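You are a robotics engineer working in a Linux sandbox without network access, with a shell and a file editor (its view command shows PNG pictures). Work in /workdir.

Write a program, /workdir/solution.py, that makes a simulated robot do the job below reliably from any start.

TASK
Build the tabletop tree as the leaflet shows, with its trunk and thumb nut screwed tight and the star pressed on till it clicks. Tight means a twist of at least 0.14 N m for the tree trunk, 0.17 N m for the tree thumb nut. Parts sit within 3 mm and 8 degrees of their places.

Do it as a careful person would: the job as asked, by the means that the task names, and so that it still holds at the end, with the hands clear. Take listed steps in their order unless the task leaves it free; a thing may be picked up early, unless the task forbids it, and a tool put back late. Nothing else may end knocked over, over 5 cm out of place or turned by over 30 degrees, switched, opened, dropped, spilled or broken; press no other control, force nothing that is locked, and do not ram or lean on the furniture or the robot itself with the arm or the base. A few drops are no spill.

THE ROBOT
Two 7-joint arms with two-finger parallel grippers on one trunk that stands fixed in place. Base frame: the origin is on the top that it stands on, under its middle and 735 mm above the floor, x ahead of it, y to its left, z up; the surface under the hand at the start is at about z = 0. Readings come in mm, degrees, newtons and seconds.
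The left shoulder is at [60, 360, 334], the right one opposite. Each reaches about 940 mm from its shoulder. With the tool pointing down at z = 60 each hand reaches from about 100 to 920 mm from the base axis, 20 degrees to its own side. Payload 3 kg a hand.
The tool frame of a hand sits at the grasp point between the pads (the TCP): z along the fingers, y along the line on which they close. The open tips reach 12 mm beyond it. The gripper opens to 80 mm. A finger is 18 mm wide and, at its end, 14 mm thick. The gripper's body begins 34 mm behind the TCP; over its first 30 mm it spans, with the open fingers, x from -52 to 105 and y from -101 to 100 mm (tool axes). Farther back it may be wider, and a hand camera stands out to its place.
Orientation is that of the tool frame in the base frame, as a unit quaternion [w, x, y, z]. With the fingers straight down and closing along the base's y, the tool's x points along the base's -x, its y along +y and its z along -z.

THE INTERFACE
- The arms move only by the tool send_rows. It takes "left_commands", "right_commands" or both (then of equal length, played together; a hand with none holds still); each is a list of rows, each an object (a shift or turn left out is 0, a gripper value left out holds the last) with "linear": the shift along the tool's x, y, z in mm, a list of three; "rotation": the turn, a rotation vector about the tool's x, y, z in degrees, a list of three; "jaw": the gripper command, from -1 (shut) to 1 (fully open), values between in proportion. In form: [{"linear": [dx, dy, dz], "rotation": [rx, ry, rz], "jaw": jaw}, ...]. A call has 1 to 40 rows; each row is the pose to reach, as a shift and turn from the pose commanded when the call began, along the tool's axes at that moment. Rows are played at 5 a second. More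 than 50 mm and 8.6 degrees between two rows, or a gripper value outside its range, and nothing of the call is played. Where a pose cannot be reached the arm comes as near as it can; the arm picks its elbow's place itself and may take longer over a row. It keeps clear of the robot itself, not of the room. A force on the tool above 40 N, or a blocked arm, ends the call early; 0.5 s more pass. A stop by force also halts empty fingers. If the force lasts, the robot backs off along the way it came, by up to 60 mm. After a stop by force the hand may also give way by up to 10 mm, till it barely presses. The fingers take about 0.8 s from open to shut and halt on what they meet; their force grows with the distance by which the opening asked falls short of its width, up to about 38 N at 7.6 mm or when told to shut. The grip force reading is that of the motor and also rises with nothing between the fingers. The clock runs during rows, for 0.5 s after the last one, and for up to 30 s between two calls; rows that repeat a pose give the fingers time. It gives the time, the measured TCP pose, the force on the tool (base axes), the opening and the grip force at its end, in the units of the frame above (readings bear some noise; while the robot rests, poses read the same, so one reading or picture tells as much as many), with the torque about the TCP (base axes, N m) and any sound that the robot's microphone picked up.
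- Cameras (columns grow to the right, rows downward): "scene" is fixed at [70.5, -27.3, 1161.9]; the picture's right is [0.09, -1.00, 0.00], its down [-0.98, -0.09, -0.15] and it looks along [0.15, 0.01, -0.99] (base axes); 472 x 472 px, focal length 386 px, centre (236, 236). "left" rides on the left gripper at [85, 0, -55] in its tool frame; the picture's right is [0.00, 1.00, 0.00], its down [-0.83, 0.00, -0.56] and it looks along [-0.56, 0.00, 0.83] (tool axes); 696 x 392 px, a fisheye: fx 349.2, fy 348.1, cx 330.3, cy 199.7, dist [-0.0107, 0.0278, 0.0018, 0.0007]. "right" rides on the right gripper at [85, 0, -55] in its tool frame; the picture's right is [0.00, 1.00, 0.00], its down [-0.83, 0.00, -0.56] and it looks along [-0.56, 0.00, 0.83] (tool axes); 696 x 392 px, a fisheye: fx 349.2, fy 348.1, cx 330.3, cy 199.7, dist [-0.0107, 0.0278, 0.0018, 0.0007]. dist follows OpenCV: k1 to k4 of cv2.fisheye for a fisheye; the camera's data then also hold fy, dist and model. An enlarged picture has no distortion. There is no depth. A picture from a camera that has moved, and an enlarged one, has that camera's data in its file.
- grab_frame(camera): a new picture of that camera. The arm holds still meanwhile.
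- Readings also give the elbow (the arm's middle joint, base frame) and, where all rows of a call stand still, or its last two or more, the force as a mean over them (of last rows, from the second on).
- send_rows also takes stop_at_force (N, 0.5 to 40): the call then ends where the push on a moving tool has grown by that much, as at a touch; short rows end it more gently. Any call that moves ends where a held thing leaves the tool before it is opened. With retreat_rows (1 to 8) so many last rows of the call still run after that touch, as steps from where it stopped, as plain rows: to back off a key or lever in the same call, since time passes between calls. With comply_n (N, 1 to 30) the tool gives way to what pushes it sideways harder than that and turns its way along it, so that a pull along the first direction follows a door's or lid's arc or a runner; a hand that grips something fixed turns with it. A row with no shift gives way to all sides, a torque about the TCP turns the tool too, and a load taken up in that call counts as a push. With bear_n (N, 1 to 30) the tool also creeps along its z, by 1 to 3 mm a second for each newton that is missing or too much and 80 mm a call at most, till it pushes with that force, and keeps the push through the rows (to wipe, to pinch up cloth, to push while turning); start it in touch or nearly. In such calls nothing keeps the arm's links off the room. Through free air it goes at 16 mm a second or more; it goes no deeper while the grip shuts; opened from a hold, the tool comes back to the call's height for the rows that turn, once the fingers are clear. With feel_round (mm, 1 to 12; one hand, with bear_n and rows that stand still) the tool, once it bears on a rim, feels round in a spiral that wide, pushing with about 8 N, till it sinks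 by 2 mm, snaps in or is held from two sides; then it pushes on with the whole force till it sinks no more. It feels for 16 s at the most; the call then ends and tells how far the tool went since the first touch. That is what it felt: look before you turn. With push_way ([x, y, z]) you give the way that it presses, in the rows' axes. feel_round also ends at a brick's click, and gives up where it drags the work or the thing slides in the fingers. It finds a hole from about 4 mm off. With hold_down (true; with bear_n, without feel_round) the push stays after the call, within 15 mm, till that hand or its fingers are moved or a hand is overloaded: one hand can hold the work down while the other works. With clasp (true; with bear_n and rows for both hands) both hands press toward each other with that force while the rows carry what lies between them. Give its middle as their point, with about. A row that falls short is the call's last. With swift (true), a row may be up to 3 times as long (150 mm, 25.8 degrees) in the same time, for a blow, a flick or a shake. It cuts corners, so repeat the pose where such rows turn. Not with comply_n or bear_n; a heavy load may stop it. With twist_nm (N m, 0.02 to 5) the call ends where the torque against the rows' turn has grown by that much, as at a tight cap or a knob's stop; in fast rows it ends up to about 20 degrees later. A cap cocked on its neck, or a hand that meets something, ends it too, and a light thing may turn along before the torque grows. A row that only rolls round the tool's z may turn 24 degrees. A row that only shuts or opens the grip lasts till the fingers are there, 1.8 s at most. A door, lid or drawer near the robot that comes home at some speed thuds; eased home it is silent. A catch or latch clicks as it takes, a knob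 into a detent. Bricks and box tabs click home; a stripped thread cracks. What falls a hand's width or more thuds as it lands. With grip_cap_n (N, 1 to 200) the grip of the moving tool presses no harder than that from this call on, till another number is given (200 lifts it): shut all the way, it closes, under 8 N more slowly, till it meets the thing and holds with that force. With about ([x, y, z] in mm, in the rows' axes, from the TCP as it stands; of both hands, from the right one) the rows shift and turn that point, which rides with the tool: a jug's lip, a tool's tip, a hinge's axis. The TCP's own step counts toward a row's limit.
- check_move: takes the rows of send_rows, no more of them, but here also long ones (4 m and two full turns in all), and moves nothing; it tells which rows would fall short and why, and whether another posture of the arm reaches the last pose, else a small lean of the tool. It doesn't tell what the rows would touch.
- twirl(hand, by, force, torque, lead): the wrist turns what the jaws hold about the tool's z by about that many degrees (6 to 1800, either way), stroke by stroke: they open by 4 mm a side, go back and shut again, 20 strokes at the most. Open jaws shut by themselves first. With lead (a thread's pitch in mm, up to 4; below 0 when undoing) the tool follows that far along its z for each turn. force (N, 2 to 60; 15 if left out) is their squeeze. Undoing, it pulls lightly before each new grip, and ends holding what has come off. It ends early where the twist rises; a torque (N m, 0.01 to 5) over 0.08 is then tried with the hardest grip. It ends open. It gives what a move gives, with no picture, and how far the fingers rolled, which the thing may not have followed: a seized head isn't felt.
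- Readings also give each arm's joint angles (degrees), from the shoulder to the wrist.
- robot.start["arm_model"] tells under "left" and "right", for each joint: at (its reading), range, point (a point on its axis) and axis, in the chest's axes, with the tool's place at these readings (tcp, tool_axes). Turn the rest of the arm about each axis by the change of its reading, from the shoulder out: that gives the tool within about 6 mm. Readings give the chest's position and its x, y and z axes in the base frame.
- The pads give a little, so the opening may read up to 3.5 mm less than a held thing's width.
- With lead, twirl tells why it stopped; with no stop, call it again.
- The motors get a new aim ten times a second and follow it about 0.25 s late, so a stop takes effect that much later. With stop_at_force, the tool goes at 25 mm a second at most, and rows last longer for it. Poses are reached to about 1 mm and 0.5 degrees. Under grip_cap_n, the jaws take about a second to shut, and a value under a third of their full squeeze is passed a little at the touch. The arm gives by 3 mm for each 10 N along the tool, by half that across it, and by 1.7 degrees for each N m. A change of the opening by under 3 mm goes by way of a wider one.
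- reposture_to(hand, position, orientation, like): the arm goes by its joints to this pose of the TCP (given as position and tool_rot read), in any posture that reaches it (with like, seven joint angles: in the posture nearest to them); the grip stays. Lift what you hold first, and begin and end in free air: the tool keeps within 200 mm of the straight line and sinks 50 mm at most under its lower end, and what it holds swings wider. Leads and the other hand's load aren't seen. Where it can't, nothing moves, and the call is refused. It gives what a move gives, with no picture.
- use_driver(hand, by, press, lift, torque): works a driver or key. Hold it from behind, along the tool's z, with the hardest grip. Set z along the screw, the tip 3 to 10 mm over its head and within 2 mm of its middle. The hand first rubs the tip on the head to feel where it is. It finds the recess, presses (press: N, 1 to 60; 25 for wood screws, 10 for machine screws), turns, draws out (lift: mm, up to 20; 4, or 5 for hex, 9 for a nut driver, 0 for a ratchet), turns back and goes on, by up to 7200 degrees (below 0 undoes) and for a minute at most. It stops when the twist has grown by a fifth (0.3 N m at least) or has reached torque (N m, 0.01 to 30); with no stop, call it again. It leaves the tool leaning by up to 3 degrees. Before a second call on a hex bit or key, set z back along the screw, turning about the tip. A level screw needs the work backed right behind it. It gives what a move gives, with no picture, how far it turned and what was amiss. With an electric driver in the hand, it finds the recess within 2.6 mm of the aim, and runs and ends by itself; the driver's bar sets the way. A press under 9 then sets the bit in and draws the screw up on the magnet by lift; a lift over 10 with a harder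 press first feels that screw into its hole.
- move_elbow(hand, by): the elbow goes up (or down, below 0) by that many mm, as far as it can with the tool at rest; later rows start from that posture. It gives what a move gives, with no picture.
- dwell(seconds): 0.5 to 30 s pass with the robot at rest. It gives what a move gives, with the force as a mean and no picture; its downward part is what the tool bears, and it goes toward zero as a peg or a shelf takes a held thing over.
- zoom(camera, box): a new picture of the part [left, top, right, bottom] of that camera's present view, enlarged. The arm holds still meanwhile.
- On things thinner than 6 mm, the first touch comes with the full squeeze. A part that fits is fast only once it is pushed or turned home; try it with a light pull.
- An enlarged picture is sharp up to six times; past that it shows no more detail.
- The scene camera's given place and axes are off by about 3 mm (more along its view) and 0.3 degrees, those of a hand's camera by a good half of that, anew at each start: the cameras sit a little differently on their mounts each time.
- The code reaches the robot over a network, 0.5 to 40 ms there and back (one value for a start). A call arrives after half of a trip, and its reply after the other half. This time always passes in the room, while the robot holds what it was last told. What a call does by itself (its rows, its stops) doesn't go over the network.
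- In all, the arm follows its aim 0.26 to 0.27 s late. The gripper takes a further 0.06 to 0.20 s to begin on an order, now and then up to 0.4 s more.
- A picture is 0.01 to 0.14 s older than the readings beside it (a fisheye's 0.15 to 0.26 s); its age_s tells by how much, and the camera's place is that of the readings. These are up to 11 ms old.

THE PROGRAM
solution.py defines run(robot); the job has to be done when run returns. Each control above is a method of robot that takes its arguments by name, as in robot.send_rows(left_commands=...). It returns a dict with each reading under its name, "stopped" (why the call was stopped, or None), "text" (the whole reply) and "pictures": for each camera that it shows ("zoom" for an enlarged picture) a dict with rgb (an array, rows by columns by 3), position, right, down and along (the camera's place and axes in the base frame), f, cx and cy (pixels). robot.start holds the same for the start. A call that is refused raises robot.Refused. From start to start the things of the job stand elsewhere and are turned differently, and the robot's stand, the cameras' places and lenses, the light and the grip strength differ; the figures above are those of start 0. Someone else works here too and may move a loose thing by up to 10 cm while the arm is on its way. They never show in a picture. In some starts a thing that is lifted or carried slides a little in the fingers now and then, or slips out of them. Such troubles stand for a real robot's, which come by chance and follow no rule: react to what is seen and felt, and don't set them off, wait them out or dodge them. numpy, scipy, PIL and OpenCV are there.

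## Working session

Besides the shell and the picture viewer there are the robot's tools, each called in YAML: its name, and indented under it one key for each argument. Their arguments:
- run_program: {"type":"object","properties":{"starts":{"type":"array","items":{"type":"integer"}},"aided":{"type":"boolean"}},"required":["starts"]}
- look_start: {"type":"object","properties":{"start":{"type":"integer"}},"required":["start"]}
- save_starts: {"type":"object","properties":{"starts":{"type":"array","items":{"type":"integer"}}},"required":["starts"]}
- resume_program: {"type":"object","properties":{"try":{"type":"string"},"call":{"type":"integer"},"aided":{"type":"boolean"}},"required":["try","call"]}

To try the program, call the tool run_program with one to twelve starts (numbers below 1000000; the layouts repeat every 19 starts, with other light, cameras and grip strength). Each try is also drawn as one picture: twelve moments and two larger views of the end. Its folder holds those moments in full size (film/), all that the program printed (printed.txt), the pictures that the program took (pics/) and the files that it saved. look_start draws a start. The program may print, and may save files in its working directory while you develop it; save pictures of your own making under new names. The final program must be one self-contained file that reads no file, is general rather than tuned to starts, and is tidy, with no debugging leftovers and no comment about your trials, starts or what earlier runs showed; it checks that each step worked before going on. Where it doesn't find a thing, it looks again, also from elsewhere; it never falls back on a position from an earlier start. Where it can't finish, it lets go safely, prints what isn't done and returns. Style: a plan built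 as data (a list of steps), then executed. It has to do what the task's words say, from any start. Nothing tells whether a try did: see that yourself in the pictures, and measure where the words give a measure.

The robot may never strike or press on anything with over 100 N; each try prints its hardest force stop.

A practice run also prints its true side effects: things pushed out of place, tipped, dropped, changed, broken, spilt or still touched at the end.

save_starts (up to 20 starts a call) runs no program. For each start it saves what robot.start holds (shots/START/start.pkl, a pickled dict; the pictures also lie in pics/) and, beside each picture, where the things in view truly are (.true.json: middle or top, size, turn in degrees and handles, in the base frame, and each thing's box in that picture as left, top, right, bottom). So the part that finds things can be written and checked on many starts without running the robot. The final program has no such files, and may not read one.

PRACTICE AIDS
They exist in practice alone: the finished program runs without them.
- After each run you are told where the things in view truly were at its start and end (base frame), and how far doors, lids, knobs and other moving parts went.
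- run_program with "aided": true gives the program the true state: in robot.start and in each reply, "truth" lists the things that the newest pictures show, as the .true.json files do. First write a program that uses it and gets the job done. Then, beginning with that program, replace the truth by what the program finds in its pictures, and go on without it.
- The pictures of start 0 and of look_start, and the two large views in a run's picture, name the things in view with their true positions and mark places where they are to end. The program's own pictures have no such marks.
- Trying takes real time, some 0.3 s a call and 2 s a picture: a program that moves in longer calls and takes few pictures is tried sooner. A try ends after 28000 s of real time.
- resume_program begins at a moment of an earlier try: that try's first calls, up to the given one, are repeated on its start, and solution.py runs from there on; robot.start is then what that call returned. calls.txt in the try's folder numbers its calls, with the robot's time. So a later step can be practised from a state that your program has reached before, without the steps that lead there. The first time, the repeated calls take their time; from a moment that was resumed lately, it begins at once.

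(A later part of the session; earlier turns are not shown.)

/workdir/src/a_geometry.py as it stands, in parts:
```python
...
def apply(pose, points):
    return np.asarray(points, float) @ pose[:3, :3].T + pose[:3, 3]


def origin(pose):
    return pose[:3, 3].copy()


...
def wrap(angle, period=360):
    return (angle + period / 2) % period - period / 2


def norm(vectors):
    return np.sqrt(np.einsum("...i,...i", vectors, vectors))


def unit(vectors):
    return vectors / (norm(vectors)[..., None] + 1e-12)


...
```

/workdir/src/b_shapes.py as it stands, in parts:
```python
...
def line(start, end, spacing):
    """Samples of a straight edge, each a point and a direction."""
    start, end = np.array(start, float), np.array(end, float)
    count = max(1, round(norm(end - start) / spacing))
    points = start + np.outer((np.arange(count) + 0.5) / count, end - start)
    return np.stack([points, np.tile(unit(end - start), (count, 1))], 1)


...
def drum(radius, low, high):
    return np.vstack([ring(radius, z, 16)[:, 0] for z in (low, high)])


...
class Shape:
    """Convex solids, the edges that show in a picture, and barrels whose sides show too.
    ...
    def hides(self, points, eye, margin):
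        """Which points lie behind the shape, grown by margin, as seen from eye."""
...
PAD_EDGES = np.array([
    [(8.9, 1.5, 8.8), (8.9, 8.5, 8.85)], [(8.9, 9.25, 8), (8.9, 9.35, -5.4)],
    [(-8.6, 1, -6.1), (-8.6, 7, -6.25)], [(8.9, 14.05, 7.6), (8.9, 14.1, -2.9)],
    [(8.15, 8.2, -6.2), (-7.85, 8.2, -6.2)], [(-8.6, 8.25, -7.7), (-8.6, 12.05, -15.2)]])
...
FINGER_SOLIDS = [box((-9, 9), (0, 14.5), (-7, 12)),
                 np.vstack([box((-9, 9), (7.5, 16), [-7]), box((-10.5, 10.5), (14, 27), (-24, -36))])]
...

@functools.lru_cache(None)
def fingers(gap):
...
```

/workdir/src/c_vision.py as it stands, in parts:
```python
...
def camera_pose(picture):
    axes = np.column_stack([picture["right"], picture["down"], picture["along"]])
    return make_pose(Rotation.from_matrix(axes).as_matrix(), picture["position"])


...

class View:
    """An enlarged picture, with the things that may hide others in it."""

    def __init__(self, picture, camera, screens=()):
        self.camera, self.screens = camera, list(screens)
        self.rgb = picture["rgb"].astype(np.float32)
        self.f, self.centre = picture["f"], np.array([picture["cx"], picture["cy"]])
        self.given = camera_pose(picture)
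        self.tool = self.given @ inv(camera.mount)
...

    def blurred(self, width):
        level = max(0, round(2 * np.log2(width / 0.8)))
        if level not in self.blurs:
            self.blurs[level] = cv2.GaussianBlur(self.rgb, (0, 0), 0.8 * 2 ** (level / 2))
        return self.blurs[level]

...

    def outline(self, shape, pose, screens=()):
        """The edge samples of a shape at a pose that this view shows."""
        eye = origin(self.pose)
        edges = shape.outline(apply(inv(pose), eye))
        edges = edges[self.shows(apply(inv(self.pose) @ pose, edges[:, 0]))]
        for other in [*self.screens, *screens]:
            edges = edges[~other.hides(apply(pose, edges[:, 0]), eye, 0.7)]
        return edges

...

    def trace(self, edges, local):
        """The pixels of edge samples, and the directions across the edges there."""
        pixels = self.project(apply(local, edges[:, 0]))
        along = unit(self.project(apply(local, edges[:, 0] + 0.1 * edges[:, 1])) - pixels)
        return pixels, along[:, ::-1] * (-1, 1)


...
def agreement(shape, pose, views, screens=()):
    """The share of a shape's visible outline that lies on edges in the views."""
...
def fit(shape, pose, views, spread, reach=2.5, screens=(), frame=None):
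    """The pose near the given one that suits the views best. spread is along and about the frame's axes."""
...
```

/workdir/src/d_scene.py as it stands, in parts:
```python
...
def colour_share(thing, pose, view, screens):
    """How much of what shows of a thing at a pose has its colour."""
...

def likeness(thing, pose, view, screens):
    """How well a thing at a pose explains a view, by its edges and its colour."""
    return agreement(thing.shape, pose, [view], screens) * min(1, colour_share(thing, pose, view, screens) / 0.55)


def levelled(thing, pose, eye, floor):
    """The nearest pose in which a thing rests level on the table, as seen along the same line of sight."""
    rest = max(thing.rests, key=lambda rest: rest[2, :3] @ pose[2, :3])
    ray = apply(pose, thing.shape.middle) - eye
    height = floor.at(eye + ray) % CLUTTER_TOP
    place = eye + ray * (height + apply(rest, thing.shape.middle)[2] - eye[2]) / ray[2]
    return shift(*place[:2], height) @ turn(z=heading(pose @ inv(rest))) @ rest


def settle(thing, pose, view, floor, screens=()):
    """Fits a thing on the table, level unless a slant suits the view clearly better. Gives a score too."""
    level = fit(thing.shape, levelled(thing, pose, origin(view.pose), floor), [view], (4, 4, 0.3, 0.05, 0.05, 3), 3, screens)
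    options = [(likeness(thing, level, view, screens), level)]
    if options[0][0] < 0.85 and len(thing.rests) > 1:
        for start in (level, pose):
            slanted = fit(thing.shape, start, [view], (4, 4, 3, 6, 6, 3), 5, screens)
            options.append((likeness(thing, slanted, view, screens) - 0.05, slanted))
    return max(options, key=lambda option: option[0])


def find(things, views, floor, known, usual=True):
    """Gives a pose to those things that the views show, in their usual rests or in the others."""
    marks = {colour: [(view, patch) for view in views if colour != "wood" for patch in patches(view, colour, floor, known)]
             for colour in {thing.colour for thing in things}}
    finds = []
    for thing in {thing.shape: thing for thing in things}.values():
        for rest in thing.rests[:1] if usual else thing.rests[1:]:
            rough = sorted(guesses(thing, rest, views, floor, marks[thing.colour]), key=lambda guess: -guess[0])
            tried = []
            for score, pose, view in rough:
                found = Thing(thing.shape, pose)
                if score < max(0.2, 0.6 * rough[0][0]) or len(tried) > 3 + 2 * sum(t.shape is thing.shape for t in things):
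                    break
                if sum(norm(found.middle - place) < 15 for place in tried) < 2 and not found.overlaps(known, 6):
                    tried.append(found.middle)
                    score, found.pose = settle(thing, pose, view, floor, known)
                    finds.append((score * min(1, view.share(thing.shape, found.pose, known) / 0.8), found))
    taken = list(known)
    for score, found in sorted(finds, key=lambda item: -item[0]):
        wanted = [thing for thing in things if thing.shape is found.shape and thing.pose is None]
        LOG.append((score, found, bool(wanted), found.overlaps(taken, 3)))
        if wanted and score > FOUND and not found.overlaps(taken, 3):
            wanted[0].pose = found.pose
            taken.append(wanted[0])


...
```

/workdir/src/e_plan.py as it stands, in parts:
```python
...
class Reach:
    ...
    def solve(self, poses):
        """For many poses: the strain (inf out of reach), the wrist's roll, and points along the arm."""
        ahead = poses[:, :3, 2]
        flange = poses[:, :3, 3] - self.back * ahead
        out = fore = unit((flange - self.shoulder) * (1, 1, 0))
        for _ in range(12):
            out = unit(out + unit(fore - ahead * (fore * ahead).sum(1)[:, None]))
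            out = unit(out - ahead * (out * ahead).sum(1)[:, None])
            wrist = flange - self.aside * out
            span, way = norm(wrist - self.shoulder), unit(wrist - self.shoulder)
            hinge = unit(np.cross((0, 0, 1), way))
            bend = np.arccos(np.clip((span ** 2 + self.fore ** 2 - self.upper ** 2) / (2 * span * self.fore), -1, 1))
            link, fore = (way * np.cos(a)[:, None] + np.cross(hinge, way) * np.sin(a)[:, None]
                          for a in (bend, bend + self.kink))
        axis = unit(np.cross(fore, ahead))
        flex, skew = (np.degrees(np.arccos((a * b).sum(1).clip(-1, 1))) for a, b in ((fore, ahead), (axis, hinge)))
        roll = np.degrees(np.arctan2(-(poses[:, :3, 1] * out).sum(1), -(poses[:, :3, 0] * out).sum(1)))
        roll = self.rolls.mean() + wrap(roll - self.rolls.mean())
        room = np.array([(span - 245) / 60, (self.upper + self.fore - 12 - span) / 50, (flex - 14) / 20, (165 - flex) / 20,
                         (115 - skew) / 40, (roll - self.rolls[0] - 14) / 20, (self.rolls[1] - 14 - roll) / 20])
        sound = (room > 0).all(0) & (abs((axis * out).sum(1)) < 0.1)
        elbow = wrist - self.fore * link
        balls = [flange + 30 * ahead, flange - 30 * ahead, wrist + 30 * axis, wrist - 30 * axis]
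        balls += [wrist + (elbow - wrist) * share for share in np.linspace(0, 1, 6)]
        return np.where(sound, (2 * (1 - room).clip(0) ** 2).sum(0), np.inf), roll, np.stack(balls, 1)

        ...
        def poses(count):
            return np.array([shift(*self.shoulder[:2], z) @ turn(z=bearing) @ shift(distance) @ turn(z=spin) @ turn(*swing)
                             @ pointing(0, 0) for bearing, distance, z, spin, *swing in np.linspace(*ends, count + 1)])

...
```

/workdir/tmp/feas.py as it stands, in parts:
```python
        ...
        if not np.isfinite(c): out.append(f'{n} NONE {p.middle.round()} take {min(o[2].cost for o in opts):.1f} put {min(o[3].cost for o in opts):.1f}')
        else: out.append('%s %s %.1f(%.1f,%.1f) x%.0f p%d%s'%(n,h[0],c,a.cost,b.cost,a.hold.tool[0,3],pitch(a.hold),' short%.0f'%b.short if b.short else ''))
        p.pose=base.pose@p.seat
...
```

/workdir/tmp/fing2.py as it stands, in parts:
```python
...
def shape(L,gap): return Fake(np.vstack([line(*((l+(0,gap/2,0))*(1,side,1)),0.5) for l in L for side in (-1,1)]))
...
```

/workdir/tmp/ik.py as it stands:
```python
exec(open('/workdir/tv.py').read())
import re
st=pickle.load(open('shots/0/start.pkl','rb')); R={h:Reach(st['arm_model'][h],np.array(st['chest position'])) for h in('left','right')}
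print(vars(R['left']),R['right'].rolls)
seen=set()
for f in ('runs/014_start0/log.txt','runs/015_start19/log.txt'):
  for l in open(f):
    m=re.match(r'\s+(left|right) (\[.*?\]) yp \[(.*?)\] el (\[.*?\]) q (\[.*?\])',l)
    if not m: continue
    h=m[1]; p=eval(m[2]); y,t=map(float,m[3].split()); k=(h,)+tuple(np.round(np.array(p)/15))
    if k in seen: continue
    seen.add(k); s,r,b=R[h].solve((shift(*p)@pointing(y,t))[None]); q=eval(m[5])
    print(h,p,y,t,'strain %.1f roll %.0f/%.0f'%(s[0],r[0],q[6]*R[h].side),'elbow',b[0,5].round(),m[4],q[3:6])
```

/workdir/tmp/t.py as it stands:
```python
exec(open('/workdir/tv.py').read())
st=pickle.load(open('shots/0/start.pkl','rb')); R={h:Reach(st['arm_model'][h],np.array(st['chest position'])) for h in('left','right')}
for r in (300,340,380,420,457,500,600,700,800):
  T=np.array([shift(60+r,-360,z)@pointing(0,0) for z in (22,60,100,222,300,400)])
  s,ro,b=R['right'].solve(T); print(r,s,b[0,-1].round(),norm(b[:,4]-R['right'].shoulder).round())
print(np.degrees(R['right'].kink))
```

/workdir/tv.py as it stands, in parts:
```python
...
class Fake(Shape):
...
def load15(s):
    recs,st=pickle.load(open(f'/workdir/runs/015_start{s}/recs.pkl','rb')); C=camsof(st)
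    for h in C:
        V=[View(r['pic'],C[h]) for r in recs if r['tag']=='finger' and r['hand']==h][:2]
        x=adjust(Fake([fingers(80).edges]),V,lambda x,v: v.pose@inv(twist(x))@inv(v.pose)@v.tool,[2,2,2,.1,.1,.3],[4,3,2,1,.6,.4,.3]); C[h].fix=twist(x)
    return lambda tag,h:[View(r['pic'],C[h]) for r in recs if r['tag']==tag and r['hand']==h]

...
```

```bash
cd /workdir; python3 - <<'E'
s=open('src/e_plan.py').read()
a=s.index("        ahead = poses[:, :3, 2]"); b=s.index("        elbow = wrist - self.fore * link")
s=s[:a]+'''        ahead = poses[:, :3, 2]
        wrist = flange = poses[:, :3, 3] - self.back * ahead
        for _ in range(8):
            span, way = norm(wrist - self.shoulder), unit(wrist - self.shoulder)
            hinge = unit(np.cross((0, 0, 1), way))
            bend = np.arccos(np.clip((span ** 2 + self.fore ** 2 - self.upper ** 2) / (2 * span * self.fore), -1, 1))
            link, fore = (way * np.cos(a)[:, None] + np.cross(hinge, way) * np.sin(a)[:, None]
                          for a in (bend, bend + self.kink))
            out = unit(np.cross(ahead, np.cross(fore, ahead) + 0.5 * hinge))
            wrist = flange - self.aside * out
        axis = np.cross(out, ahead)
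        flex = np.degrees(np.arctan2((fore * out).sum(1), (fore * ahead).sum(1)))
        roll = np.degrees(np.arctan2(-(poses[:, :3, 1] * out).sum(1), -(poses[:, :3, 0] * out).sum(1)))
        roll = self.rolls.mean() + wrap(roll - self.rolls.mean())
        room = np.array([(span - 235) / 60, (self.upper + self.fore - 12 - span) / 50, (flex + 20) / 25, (165 - flex) / 20,
                         (axis * hinge).sum(1) / 0.5, (roll - self.rolls[0] - 14) / 20, (self.rolls[1] - 14 - roll) / 20])
        sound = (room > 0).all(0)
'''+s[b:]
open('src/e_plan.py','w').write(s)
E
python3 tmp/t.py; python3 tmp/ik.py | cut -c1-150 | tail -36
```

```text
300 [2.19  inf  inf  inf 0.25 0.  ] [ 220. -360.  618.] [237. 222. 214. 232. 274. 346.]
340 [0.35 0.65 0.96 0.36 0.   0.  ] [ 229. -360.  613.] [273. 261. 254. 269. 306. 372.]
380 [0. 0. 0. 0. 0. 0.] [ 241. -360.  606.] [310. 300. 293. 307. 340. 400.]
420 [0. 0. 0. 0. 0. 0.] [ 254. -360.  597.] [348. 339. 333. 345. 374. 430.]
457 [0. 0. 0. 0. 0. 0.] [ 267. -360.  587.] [384. 375. 370. 381. 408. 459.]
500 [0. 0. 0. 0. 0. 0.] [ 282. -360.  573.] [425. 417. 413. 423. 447. 494.]
600 [0. 0. 0. 0. 0. 0.] [ 321. -360.  531.] [523. 516. 513. 521. 541. 580.]
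700 [0.   0.   0.   0.   0.   0.13] [ 359. -360.  466.] [621. 616. 613. 619. 636. 670.]
800 [inf inf inf inf inf inf] [ 383. -360.  286.] [720. 715. 713. 718. 733. 763.]
12.1249419144724
left [306.0, 231.1, 433.6] 0.0 24.0 strain 0.0 roll 21/17 elbow [242. 290. 653.] [-59.0, 371.0, 635.0] [135.4, 11.3, 103.8]
right [304.6, -231.1, 435.9] 0.0 24.0 strain 0.0 roll -21/-16 elbow [ 240. -290.  654.] [-64.9, -367.5, 634.8] [135.1, 11.6, 104.5]
left [369.5, -159.3, 255.7] -0.0 9.9 strain 0.0 roll 54/60 elbow [314. -27. 497.] [193.9, 238.0, 604.8] [106.4, -2.9, 62.2]
right [400.0, -378.4, 399.6] -0.0 0.2 strain 0.0 roll 3/1 elbow [ 235. -369.  611.] [-75.5, -367.8, 634.2] [145.2, -2.6, 74.8]
left [388.6, -193.2, 244.9] -40.7 20.4 strain 0.0 roll 15/26 elbow [ 357. -106.  485.] [247.8, 188.8, 539.2] [79.9, -13.1, 86.3]
left [472.8, -123.8, 252.1] -120.1 5.2 strain 0.0 roll -67/-52 elbow [364. -13. 489.] [245.2, 266.3, 584.6] [101.6, -28.4, 63.5]
left [229.2, -169.8, 331.2] -39.8 -10.3 strain 0.0 roll 37/34 elbow [161.  10. 548.] [56.8, 287.0, 655.5] [124.4, -2.1, 49.6]
left [401.7, 377.3, 401.8] -0.1 0.1 strain 0.0 roll -3/-2 elbow [236. 369. 613.] [-74.1, 356.9, 628.5] [144.8, -0.3, 74.9]
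right [371.2, -160.0, 257.0] -0.2 9.6 strain 0.0 roll -28/-22 elbow [ 269. -237.  511.] [14.4, -349.0, 656.0] [150.5, 12.0, 59.2]
right [398.5, -110.0, 239.6] 60.2 24.9 strain 0.0 roll 17/16 elbow [ 329. -133.  501.] [119.0, -309.3, 650.6] [131.7, -8.3, 73.1]
right [349.8, -266.6, 251.6] 120.4 4.9 strain 1.3 roll 98/93 elbow [ 194. -310.  491.] [-60.7, -428.4, 628.3] [168.2, -10.8, 51.4]
right [355.5, -298.9, 332.0] 39.5 -10.0 strain 0.6 roll 32/34 elbow [ 165. -344.  536.] [-142.0, -383.3, 587.5] [165.1, 7.4, 59.7]
left [640.9, 266.7, 400.2] 0.0 0.0 strain 0.0 roll 9/9 elbow [477. 293. 614.] [166.5, 343.9, 638.1] [102.4, -0.4, 72.8]
right [560.5, -386.5, 399.1] 0.0 0.0 strain 0.0 roll 3/3 elbow [ 395. -378.  617.] [83.3, -361.5, 659.5] [120.4, 0.0, 70.0]
left [306.7, 233.2, 434.1] 0.0 23.7 strain 0.0 roll 20/16 elbow [241. 292. 653.] [-63.9, 368.5, 638.0] [135.5, 11.2, 103.8]
right [308.3, -230.6, 436.5] -0.2 23.8 strain 0.0 roll -21/-15 elbow [ 243. -290.  655.] [-65.3, -358.5, 635.0] [134.6, 12.3, 104.5]
left [343.8, 102.7, 166.3] -0.3 25.2 strain 0.0 roll 27/24 elbow [314. 177. 440.] [123.5, 309.4, 649.5] [144.3, 17.1, 58.1]
right [345.2, -423.8, 164.4] 0.5 25.1 strain 0.0 roll 8/6 elbow [ 298. -402.  443.] [77.2, -369.0, 662.0] [157.8, -6.0, 59.1]
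left [289.8, 122.2, 162.7] -62.2 11.5 strain 0.0 roll -13/-18 elbow [215. 192. 438.] [40.2, 329.3, 659.5] [160.6, 4.7, 44.2]
right [296.0, -440.3, 164.3] 54.5 13.3 strain inf roll 58/24 elbow [ 180. -384.  430.] [-88.7, -546.2, 560.6] [173.8, -61.4, 68.2]
left [276.4, 93.6, 250.4] -88.0 17.8 strain 0.0 roll -28/-35 elbow [196. 160. 509.] [-3.9, 357.0, 652.8] [151.5, -0.7, 63.9]
right [284.0, -416.4, 236.2] 79.1 17.9 strain inf roll 73/38 elbow [ 135. -361.  468.] [-101.7, -619.2, 448.2] [173.8, -59.8, 97.0]
left [311.3, 141.7, 175.8] 60.2 4.9 strain 1.8 roll 95/76 elbow [205. 243. 437.] [-18.0, 322.2, 651.2] [166.6, 33.0, 37.0]
right [311.2, -463.9, 176.2] -60.3 5.0 strain inf roll -34/-73 elbow [ 187. -417.  440.] [-122.8, -527.1, 545.4] [171.1, -53.1, 60.1]
left [244.8, 103.9, 256.6] 39.8 2.5 strain 0.8 roll 91/70 elbow [155. 235. 498.] [-111.3, 374.1, 611.6] [163.7, 29.9, 58.4]
right [260.6, -432.0, 237.9] -44.6 3.1 strain inf roll -23/-74 elbow [ 116. -381.  469.] [-165.1, -597.3, 328.7] [173.9, -57.2, 103.0]
left [330.0, 298.4, 327.1] -0.3 -0.2 strain 0.2 roll 13/12 elbow [168. 335. 545.] [-135.4, 399.2, 591.7] [163.2, 1.1, 69.0]
right [329.5, -301.5, 329.9] 0.2 0.0 strain 0.2 roll -12/-54 elbow [ 167. -337.  548.] [7.4, -649.2, 472.6] [158.9, -42.4, 90.6]
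left [251.1, 141.2, 170.4] 0.1 7.3 strain inf roll 42/31 elbow [173. 242. 438.] [-18.8, 372.7, 650.5] [170.7, 21.5, 42.1]
right [278.2, -324.3, 206.4] -0.2 6.7 strain inf roll -8/-56 elbow [ 146. -347.  457.] [-26.6, -672.4, 379.0] [173.8, -59.8, 94.1]
left [244.8, 137.5, 168.0] -6.9 5.2 strain inf roll 39/27 elbow [165. 241. 435.] [-23.5, 374.5, 650.5] [172.0, 20.9, 39.8]
left [248.7, 147.6, 148.7] -4.8 7.2 strain inf roll 37/26 elbow [174. 242. 422.] [0.5, 362.9, 655.2] [172.3, 21.4, 36.8]
left [244.8, 152.2, 146.5] -10.9 4.8 strain inf roll 34/14 elbow [164. 248. 418.] [-34.9, 345.9, 644.4] [173.8, 32.2, 36.9]
left [511.9, 134.1, 152.4] 0.2 0.3 strain 0.0 roll 27/38 elbow [383. 199. 414.] [206.1, 347.2, 625.5] [135.8, -16.4, 35.7]
right [478.6, -292.1, 279.9] -0.1 0.0 strain 0.0 roll -9/-54 elbow [ 322. -317.  522.] [143.8, -631.8, 491.7] [140.4, -59.4, 83.3]
left [521.6, 103.1, 155.4] 40.0 0.1 strain 0.0 roll 69/80 elbow [394. 174. 415.] [216.5, 330.8, 619.6] [131.3, -15.4, 37.2]
```

```bash
cd /workdir; sed -i 's|(span - 235) / 60|(span - 240) / 55|' src/e_plan.py; python3 - <<'E'
s=open('/workdir/tmp/feas.py').read()
s=s.replace("        else: out.append(","        elif c>6+(7 if 0<p.fall else 0) or s==0: out.append(")
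open('/workdir/tmp/feas.py','w').write(s)
E
(python3 tmp/feas.py 0 1 2 3 4 5 6 7 8 9 > tmp/f1.txt &  python3 tmp/feas.py 10 11 12 13 14 15 16 17 18 > tmp/f2.txt; wait); cat tmp/f1.txt tmp/f2.txt
```

```text
4171 501
0 [ 370. -160.] 6s trunk r 0.0(0.0,0.0) x-0 p0 | collar l 9.7(0.0,9.7) x4 p36 short87 | L dark l 3.3(1.0,0.0) x-46 p-30 | L pale r 2.4(0.0,0.0) x-60 p-20 | bead l 7.6(0.0,7.6) x4 p36 short35 | long dark r 5.6(0.1,3.6) x-59 p-10 | long pale r 4.3(1.5,0.0) x-60 p-30 | bead l 4.2(0.0,4.2) x4 p36 | short dark l 2.5(0.2,0.0) x-46 p-30 | short pale r 2.3(0.0,0.0) x-46 p-30 | bead l 4.2(0.0,4.2) x4 p36 | S dark l 2.4(0.0,0.5) x28 p15 | S pale NONE [ 216. -429.   22.] take inf put 1.7 | nut r 4.2(0.0,4.2) x-0 p0 | star r 10.6(4.2,0.0) x-0 p0
1 [370. -60.] 5s long pale NONE [ 248. -407.   22.] take inf put 0.0 | short dark NONE [362.  47.  22.] take inf put 0.0 | short pale l 7.0(4.2,0.5) x40 p15 | S dark NONE [495. -74.  22.] take inf put 0.5
2 [420.  40.] 6s 
3 [ 420. -110.] 6s long pale NONE [ 195. -227.   21.] take 0.0 put 0.0 | bead NONE [ 527. -116.   16.] take inf put 4.2 | short pale NONE [ 225. -383.   22.] take inf put 0.0
4 [370. -60.] 6s long pale NONE [ 303. -403.   22.] take 1.7 put 0.0 | short pale r 6.8(2.6,1.7) x28 p30
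5 [370.  40.] 6s nut NONE [481. 103.  14.] take 0.5 put 4.2
6 [370. -60.] 7s L dark r 6.3(2.6,1.8) x-59 p-10 | long pale NONE [ 236. -353.   22.] take 1.7 put 0.0
7 [ 420. -110.] 6s 
8 [420. -10.] 7s S pale NONE [ 233. -248.   22.] take 1.7 put 1.7
9 [ 420. -110.] 6s S pale NONE [ 311. -232.   22.] take 1.7 put 1.7
4171 501
10 [ 420. -110.] 6s long pale l 6.6(4.2,0.0) x-60 p-20
11 [420. -60.] 5s nut NONE [ 383. -383.   14.] take 0.0 put 4.2
12 [420.  40.] 6s long pale NONE [ 340. -225.   22.] take 0.0 put 0.0
13 [420. -60.] 6s 
14 [370.  40.] 6s long dark NONE [170.  85.  22.] take 0.0 put 0.0 | long pale NONE [ 165. -230.   21.] take 0.0 put 0.0 | nut NONE [190. 285.  14.] take 0.0 put 4.2
15 [420. -60.] 6s short pale NONE [ 271. -352.   22.] take 0.0 put 0.0 | bead NONE [526. -85.  16.] take inf put 4.2
16 [ 420. -110.] 7s long pale l 9.8(6.1,1.7) x-59 p-10
17 [ 370. -110.] 7s short pale l 7.8(4.2,1.7) x-46 p-20 | star r 6.5(1.6,0.5) x2 p60
18 [ 370. -160.] 6s star r 10.6(4.2,0.0) x-0 p0
```

```bash
cd /workdir; for d in runs/01[012]_start0; do echo == $d; grep -v '^$' $d/solution.py | tail -32 | cut -c1-220; tail -32 $d/printed.txt | cut -c1-200; done 2>&1 | tail -130
```

```text
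== runs/010_start0
import sys; sys.path.insert(0,'/workdir')
from dev import *
def run(robot):
    b=Bot(robot); h='right'
    b.last=robot.dwell(seconds=0.5)
    p,R=b.pose(h)
    jaw(b,h,80,4)
    b.go(h,p+[0,0,30],R)
    R=down(0)
    b.go(h,p+[0,0,30],R)
    top=np.array([371,-159.5,232.])
    out=[]
    for x,y in [(0,0),(-16,0),(-25,0),(-35,0),(-48,0),(-40,12),(-40,18),(-40,24),(-40,32),(-40,48),(-40,-12),(-40,-18),(-40,-24),(-40,-32),(-40,-48),(25,0),(40,0),(55,0),(68,0),(78,0),(88,0),(97,0),(104,0),(112,0),(90,18
        a=top-R@[x,y,0]
        b.go(h,a+[0,0,-25],R)
        r=b.go(h,a+[0,0,-105],R,step=4,stop_at_force=3)
        q,Q=b.pose(h); out.append('%s:%s'%((x,y),round((Q.T@(top-q))[2],1) if r['stopped'] else None))
        b.go(h,a+[0,0,-25],R)
    print(' '.join(out))
    b.go(h,top+[0,0,40],R)
    g=robot.grab_frame(camera=h); print(truth(g,'trunk'))
(0, 0):-33.9 (-16, 0):-34.0 (-25, 0):-89.6 (-35, 0):-44.6 (-48, 0):-44.8 (-40, 12):-44.6 (-40, 18):-44.7 (-40, 24):None (-40, 32):None (-40, 48):None (-40, -12):-44.7 (-40, -18):-72.7 (-40, -24):None 
[([371.0, -160.0, 134.0], -72.0, 0, [35.0, 232.0], [28.0, 28.0, 197.0])]
== runs/011_start0
import sys; sys.path.insert(0,'/workdir')
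from dev import *
def run(robot):
    b=Bot(robot); h='right'
    b.last=robot.dwell(seconds=0.5)
    p,R=b.pose(h)
    jaw(b,h,50,4)
    b.go(h,p+[0,0,60],R)
    A=np.array([370.7,-159.6,0])
    yaw=45
    b.go(h,*tilted(A+[0,0,260],yaw,47.5,60))
    b.go(h,*tilted(A+[0,0,55],yaw,47.5,30),step=20,stop_at_force=6); b.say('low',h)
    b.go(h,*tilted(A+[0,0,55],yaw,47.5,5.5),step=5,stop_at_force=4)
    fine(b,h,*tilted(A+[0,0,55],yaw,47.5,5.5)); b.say('at',h)
    robot.grab_frame(camera=h)
    F0,T0,sd=mean_ft(b,h); print(F0,T0,sd)
    jaw(b,h,0,2); b.say('grip',h)
    p,R=b.pose(h)
    b.go(h,p-[0,0,2],R); b.say('press',h)
    for k in range(14):
        p,R=b.pose(h)
        ab=R.T@(A+[0,0,p[2]]-p); ax=R.T@[0,0,-1]
        r=b.send(h,[dict(rotation=(ax*1.5*(i+1)).tolist()) for i in range(2)],about=ab.tolist()); e=extra(r)
        F,T,sd=mean_ft(b,h,3); p,R=b.pose(h)
        g=robot.grab_frame(camera=h)
        print('yaw %.1f'%np.degrees(np.arctan2(-R[1,0],-R[0,0])),F.round(1),T.round(2),'tau %.3f'%(T[2]+np.cross(p-A,F)[2]/1000),[(t[0][:2],t[1]) for t in truth(g,'trunk')+truth(g,'base')],e,extra(b.last))
low t 122.8 [ 347.1 -184.1  264.1] yaw -11.0 F [-0.8, 0.4, -1.3] T [-0.01, 0.01, 0.0] gap 49.4 0.0 stop None
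at t 130.2 [ 363.8 -166.6   76.6] yaw 38.4 F [-1.2, -0.6, -0.3] T [0.0, -0.02, 0.04] gap 49.4 0.0 stop None
[-0.075  0.275  0.125] [-0.01   0.025  0.02 ] [0.00707107 0.02872281 0.02345208]
grip t 135.9 [ 362.5 -166.9   78.1] yaw 38.6 F [-5.9, 1.3, 5.9] T [-0.02, -0.03, 0.06] gap 4.3 38.2 stop None
press t 136.6 [ 362.6 -166.9   78.2] yaw 38.6 F [-4.3, 1.1, 5.3] T [-0.02, -0.07, 0.04] gap 4.3 37.9 stop None
yaw 35.6 [-4.3  0.4  3.1] [ 0.   -0.12  0.05] tau 0.020 [([372.0, -159.0], -73.0), ([372.0, -159.0], -93.0)]  
yaw 35.6 [-3.7  0.8  2.6] [-0.02 -0.12  0.01] tau -0.019 [([372.0, -159.0], -73.0), ([372.0, -159.0], -93.0)]  
yaw 32.9 [-4.7  1.   2.6] [-0.05 -0.15  0.04] tau -0.002 [([372.0, -159.0], -73.0), ([372.0, -159.0], -93.0)]  
yaw 32.8 [-4.   0.9  2.6] [-0.08 -0.12  0.01] tau -0.026 [([373.0, -159.0], -73.0), ([373.0, -159.0], -93.0)]  
yaw 30.1 [-0.7  0.6  3.5] [-0.05 -0.1   0.02] tau 0.011 [([373.0, -159.0], -73.0), ([373.0, -159.0], -93.0)]  
yaw 26.9 [-0.8  0.4  4.2] [-0.05 -0.08  0.01] tau -0.002 [([373.0, -159.0], -73.0), ([373.0, -159.0], -93.0)]  
yaw 23.9 [-0.4  1.2  3.8] [-0.03 -0.08  0.03] tau 0.014 [([373.0, -159.0], -73.0), ([373.0, -159.0], -93.0)]  
yaw 20.6 [-1.4  0.9  2.9] [-0.05 -0.08  0.04] tau 0.028 [([373.0, -159.0], -73.0), ([373.0, -159.0], -93.0)]  
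yaw 18.0 [-0.5  1.   3.4] [-0.09 -0.09  0.07] tau 0.055 [([373.0, -160.0], -74.0), ([373.0, -159.0], -93.0)]  
yaw 15.1 [-0.2  2.1  3.5] [ 0.02 -0.08  0.02] tau -0.006 [([373.0, -160.0], -74.0), ([373.0, -160.0], -93.0)]  
yaw 12.1 [-3.2  0.4  2.3] [-0.01 -0.03 -0.01] tau -0.024 [([373.0, -160.0], -74.0), ([373.0, -160.0], -93.0)]  
yaw 8.7 [-0.4  1.9  4.1] [-0.08 -0.08  0.01] tau -0.013 [([373.0, -160.0], -74.0), ([373.0, -160.0], -93.0)]  
yaw 6.2 [0.  1.3 3.3] [-0.06 -0.04  0.03] tau 0.020 [([373.0, -160.0], -74.0), ([373.0, -160.0], -93.0)]  
yaw 2.5 [0.5 1.6 3.6] [-0.07 -0.02  0.03] tau 0.014 [([373.0, -160.0], -74.0), ([373.0, -160.0], -93.0)]  
== runs/012_start0
import sys; sys.path.insert(0,'/workdir')
from dev import *
def run(robot):
    b=Bot(robot); h='right'
    b.last=robot.dwell(seconds=0.5)
    p,R=b.pose(h)
    jaw(b,h,50,4)
    b.go(h,p+[0,0,60],R)
    b.go(h,[400,-420,330],down(0)); h='left'; jaw(b,h,50,1)
    A=np.array([370.7,-159.6,0])
    yaw=-75
    b.go(h,*tilted(A+[0,0,260],yaw,47.5,60)); print(robot.check_move(left_commands=b.rows(h,*tilted(A+[0,0,55],yaw,47.5,5),step=100))['text'])
    b.go(h,*tilted(A+[0,0,55],yaw,47.5,30),step=20,stop_at_force=6); b.say('low',h)
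    b.go(h,*tilted(A+[0,0,55],yaw,47.5,5.5),step=5,stop_at_force=4)
    fine(b,h,*tilted(A+[0,0,55],yaw,47.5,5.5)); b.say('at',h)
    robot.grab_frame(camera=h)
    F0,T0,sd=mean_ft(b,h); print(F0,T0,sd)
    jaw(b,h,0,2); b.say('grip',h)
    p,R=b.pose(h)
    b.go(h,p-[0,0,2],R); b.say('press',h)
    for k in range(14):
        p,R=b.pose(h)
        ab=R.T@(A+[0,0,p[2]]-p); ax=R.T@[0,0,-1]
        r=b.send(h,[dict(rotation=(ax*1.5*(i+1)).tolist()) for i in range(2)],about=ab.tolist()); e=extra(r)
        F,T,sd=mean_ft(b,h,3); p,R=b.pose(h)
        g=robot.grab_frame(camera=h)
        print('yaw %.1f'%np.degrees(np.arctan2(-R[1,0],-R[0,0])),F.round(1),T.round(2),'tau %.3f'%(T[2]+np.cross(p-A,F)[2]/1000),[(t[0][:2],t[1]) for t in truth(g,'trunk')+truth(g,'base')],e,extra(b.last))
every row is in reach
low t 134.8 [ 360.8 -128.4   55.9] yaw -75.1 F [0.0, -1.4, -0.4] T [0.02, -0.02, -0.01] gap 50.0 0.0 stop None
at t 140.3 [ 368.2 -151.9   56.9] yaw -74.6 F [-0.5, -0.2, 0.2] T [-0.05, -0.02, -0.01] gap 50.0 0.0 stop None
[-0.05  -0.225 -0.475] [-0.0025  0.01    0.0075] [0.01299038 0.03       0.0147902 ]
grip t 145.8 [ 368.9 -151.8   56.8] yaw -75.0 F [-0.3, 0.2, -1.0] T [-0.03, 0.02, 0.03] gap 26.6 37.9 stop None
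press t 146.5 [ 368.9 -151.8   56.8] yaw -75.0 F [0.0, 0.1, 5.6] T [0.04, 0.0, 0.04] gap 26.6 38.6 stop None
yaw -77.9 [-2.   0.6  5.8] [ 0.03 -0.    0.11] tau 0.128 [([371.0, -160.0], -75.0), ([371.0, -160.0], -92.0)]  
yaw -80.5 [-1.9  0.5  5.1] [0.05 0.01 0.15] tau 0.161 [([371.0, -160.0], -78.0), ([371.0, -160.0], -92.0)]  
yaw -83.8 [-2.1  0.1  5.4] [ 0.03 -0.01  0.17] tau 0.190 [([371.0, -160.0], -81.0), ([371.0, -160.0], -92.0)]  
yaw -86.7 [-0.8  0.5  5.4] [0.04 0.01 0.18] tau 0.190 [([371.0, -160.0], -84.0), ([371.0, -160.0], -93.0)]  
yaw -89.6 [-1.5  1.1  5.7] [ 0.   -0.03  0.22] tau 0.236 [([371.0, -160.0], -87.0), ([371.0, -160.0], -93.0)]  
yaw -92.5 [-2.3  0.4  5.1] [ 0.04 -0.02  0.17] tau 0.184 [([371.0, -160.0], -90.0), ([371.0, -160.0], -93.0)]  
yaw -95.3 [-1.4  0.5  5.5] [0.02 0.06 0.26] tau 0.268 [([371.0, -160.0], -92.0), ([371.0, -160.0], -93.0)]  
yaw -98.3 [-1.6 -0.2  3.6] [-0.03 -0.04  0.24] tau 0.252 [([371.0, -160.0], -92.0), ([371.0, -160.0], -93.0)]  
yaw -101.3 [-1.1  0.5  3.3] [0.02 0.01 0.22] tau 0.226 [([371.0, -160.0], -93.0), ([371.0, -160.0], -93.0)]  
yaw -104.1 [-1.5 -0.1  3.4] [-0.    0.03  0.27] tau 0.284 [([371.0, -159.0], -94.0), ([371.0, -159.0], -94.0)]  
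yaw -107.0 [-1.   0.4  4.1] [-0.02  0.12  0.39] tau 0.399 [([371.0, -159.0], -94.0), ([371.0, -159.0], -95.0)]  
yaw -110.4 [1.  1.4 3.6] [0.07 0.24 0.19] tau 0.191 [([371.0, -160.0], -96.0), ([372.0, -160.0], -96.0)]  
yaw -112.9 [ 1.3 -0.1  3.6] [0.01 0.01 0.32] tau 0.310 [([371.0, -160.0], -97.0), ([371.0, -160.0], -97.0)]  
yaw -116.4 [0.7 3.1 4.4] [ 0.01 -0.01  0.3 ] tau 0.308 [([371.0, -160.0], -97.0), ([371.0, -160.0], -97.0)]  
```

```bash
cd /workdir; python3 - <<'E'
s=open('src/c_vision.py').read()
a=s.index('class View:'); b=s.index('    def blurred(self')
s=s[:a]+'''class Eye:
    """A hand camera at a pose of its tool, with the things that may hide others from it."""

    def __init__(self, camera, tool, screens):
        self.camera, self.tool, self.screens = camera, tool, list(screens)

    @property
    def pose(self):
        return self.tool @ self.camera.mount @ self.camera.fix

    def shows(self, local):
        pixels = self.camera.pixels(local)
        return ((pixels > 0) & (pixels < self.camera.size)).all(-1)

    def outline(self, shape, pose, screens=()):
        """The edge samples of a shape at a pose that show from here."""
        eye = origin(self.pose)
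        edges = shape.outline(apply(inv(pose), eye))
        edges = edges[self.shows(apply(inv(self.pose) @ pose, edges[:, 0]))]
        for other in [*self.screens, *screens]:
            edges = edges[~other.hides(apply(pose, edges[:, 0]), eye, 0.7)]
        return edges

    def share(self, shape, pose, screens=()):
        """How much of a shape's outline is neither hidden nor out of the picture."""
        return len(self.outline(shape, pose, screens)) / (len(shape.outline(apply(inv(pose), origin(self.pose)))) + 1)


class View(Eye):
    """An enlarged picture."""

    def __init__(self, picture, camera):
        super().__init__(camera, camera_pose(picture) @ inv(camera.mount), ())
        self.rgb = picture["rgb"].astype(np.float32)
        self.f, self.centre = picture["f"], np.array([picture["cx"], picture["cy"]])
        self.blurs, self.grains, self.masks = {}, {}, {}

    def project(self, local):
        return self.f * local[..., :2] / np.maximum(local[..., 2:], 1) + self.centre

    def shows(self, local):
        pixels = self.project(local)
        return ((pixels > 3) & (pixels < np.array(self.rgb.shape[1::-1]) - 4)).all(-1) & super().shows(local)

    def scale(self, point):
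        """Pixels to the mm at a point."""
        return self.f / max(30, apply(inv(self.pose), point)[2])

'''+s[b:]
a=s.index('    def outline(self, shape, pose, screens=()):\n        """The edge samples of a shape at a pose that this view'); b=s.index('    def trace(self')
s=s[:a]+s[b:]
open('src/c_vision.py','w').write(s)

s=open('src/b_shapes.py').read()
a=s.index('@functools.lru_cache')
s=s[:a]+'''def both_fingers(items, gap):
    return [(item + (0, gap / 2, 0)) * (1, side, 1) for item in items for side in (-1, 1)]


@functools.lru_cache(None)
def fingers(gap):
    return Shape(both_fingers(FINGER_SOLIDS, gap), spacing=30)


OPEN_PADS = Shape([drum(1, 0, 1)], [line(*edge, 0.5) for edge in both_fingers(PAD_EDGES, 80)])


'''
open('src/b_shapes.py','w').write(s)

s=open('src/d_scene.py').read()
a=s.index('def likeness('); b=s.index('def levelled')
s=s[:a]+'''def likeness(thing, pose, views, screens):
    """How well a thing at a pose explains the worst of the views, by its edges and its colour."""
    return min(agreement(thing.shape, pose, [view], screens) * min(1, colour_share(thing, pose, view, screens) / 0.55)
               for view in views)


'''+s[b:]
a=s.index('def settle('); b=s.index('def find(')
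s=s[:a]+'''def settle(thing, pose, views, floor, screens):
    """Fits a thing on the table, level unless a slant suits the views clearly better. Gives a score too."""
    level = levelled(thing, pose, origin(views[0].pose), floor)
    level = fit(thing.shape, level, views, (4, 4, 0.3, 0.05, 0.05, 3), 3, screens)
    options = [(likeness(thing, level, views, screens), level)]
    if len(thing.rests) > 1 and (options[0][0] < 0.85 or len(views) > 1):
        for start in (level, pose):
            slanted = fit(thing.shape, start, views, (4, 4, 4, 6, 6, 3), 4, screens)
            options.append((likeness(thing, slanted, views, screens) - 0.05, slanted))
    return max(options, key=lambda option: option[0])


'''+s[b:]
s=s.replace("settle(thing, pose, view, floor, known)","settle(thing, pose, [view], floor, known)")
open('src/d_scene.py','w').write(s)
s=open('tv.py').read().replace("Fake([fingers(80).edges])","OPEN_PADS")
open('tv.py','w').write(s)
E
python3 tmp/det.py 0 8 17 2>&1 | cut -c1-700
```

```text
0 [array([ 0.22, -0.29], dtype=float32), array([ 0.19, -0.26], dtype=float32)] [ -36. -800.] [744. 536.] leaf [170.  -6. -26.] 0.0 3.0s
15.0s
   base 0.66 e1 | trunk 0.68 e1 | collar 0.88 e3 | thumb nut 0.83 e3 | star 0.83 e2 | wooden bead 0.86 e3 | wooden bead 0.84 e5 | wooden bead 0.81 e3 | longest dark 0.92 e3 | longest pale 0.89 e1 | long dark 0.85 e2 | long pale 0.88 e3 | short dark 0.89 e2 | short pale 0.89 e2 | shortest dark 0.91 e4 | shortest pale 0.88 e2
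   false: []
8 [array([ 0.19, -0.28], dtype=float32), array([ 0.21, -0.31], dtype=float32)] [ -36. -668.] [748. 688.] leaf [166.  -4. -26.] 0.0 2.0s
15.9s
   base 0.65 e6 | trunk 0.74 e7 tilt 1/0 | collar 0.89 e3 | thumb nut 0.90 e7 | star 0.87 e2 | wooden bead 0.85 e1 | wooden bead 0.83 e1 | wooden bead 0.82 e2 | longest dark 0.91 e1 | longest pale 0.92 e1 | long dark 0.90 e6 | long pale 0.89 e2 | short dark 0.92 e3 | short pale 0.85 e5 tilt 10/10 | shortest dark 0.82 e1 | shortest pale 0.88 e1
   false: [('tree star', 0.0, [544.0, -256.0, 45.0])]
17 [array([ 0.12, -0.2 ], dtype=float32), array([ 0.16, -0.25], dtype=float32)] [ -36. -768.] [744. 592.] leaf [166.  -4. -26.] 0.0 2.2s
16.1s
17.3s
   base 0.59 e2 | trunk 0.54 e2 | collar 0.87 e2 | thumb nut 0.86 e1 | star 0.81 e1 | wooden bead 0.83 e1 | wooden bead 0.79 e2 | wooden bead 0.79 e2 | longest dark 0.89 e2 | longest pale 0.86 e2 | long dark 0.89 e3 | long pale 0.90 e1 | short dark 0.86 e3 | short pale 0.83 e1 | shortest dark 0.75 e5 tilt 87/98 | shortest pale 0.81 e2
   false: [('shortest dark bough', 0.4, [141.0, 70.0, 13.0]), ('shortest dark bough', 0.37, [146.0, 64.0, 13.0]), ('tree star', 0.0, [317.0, -262.0, 45.0])]
```

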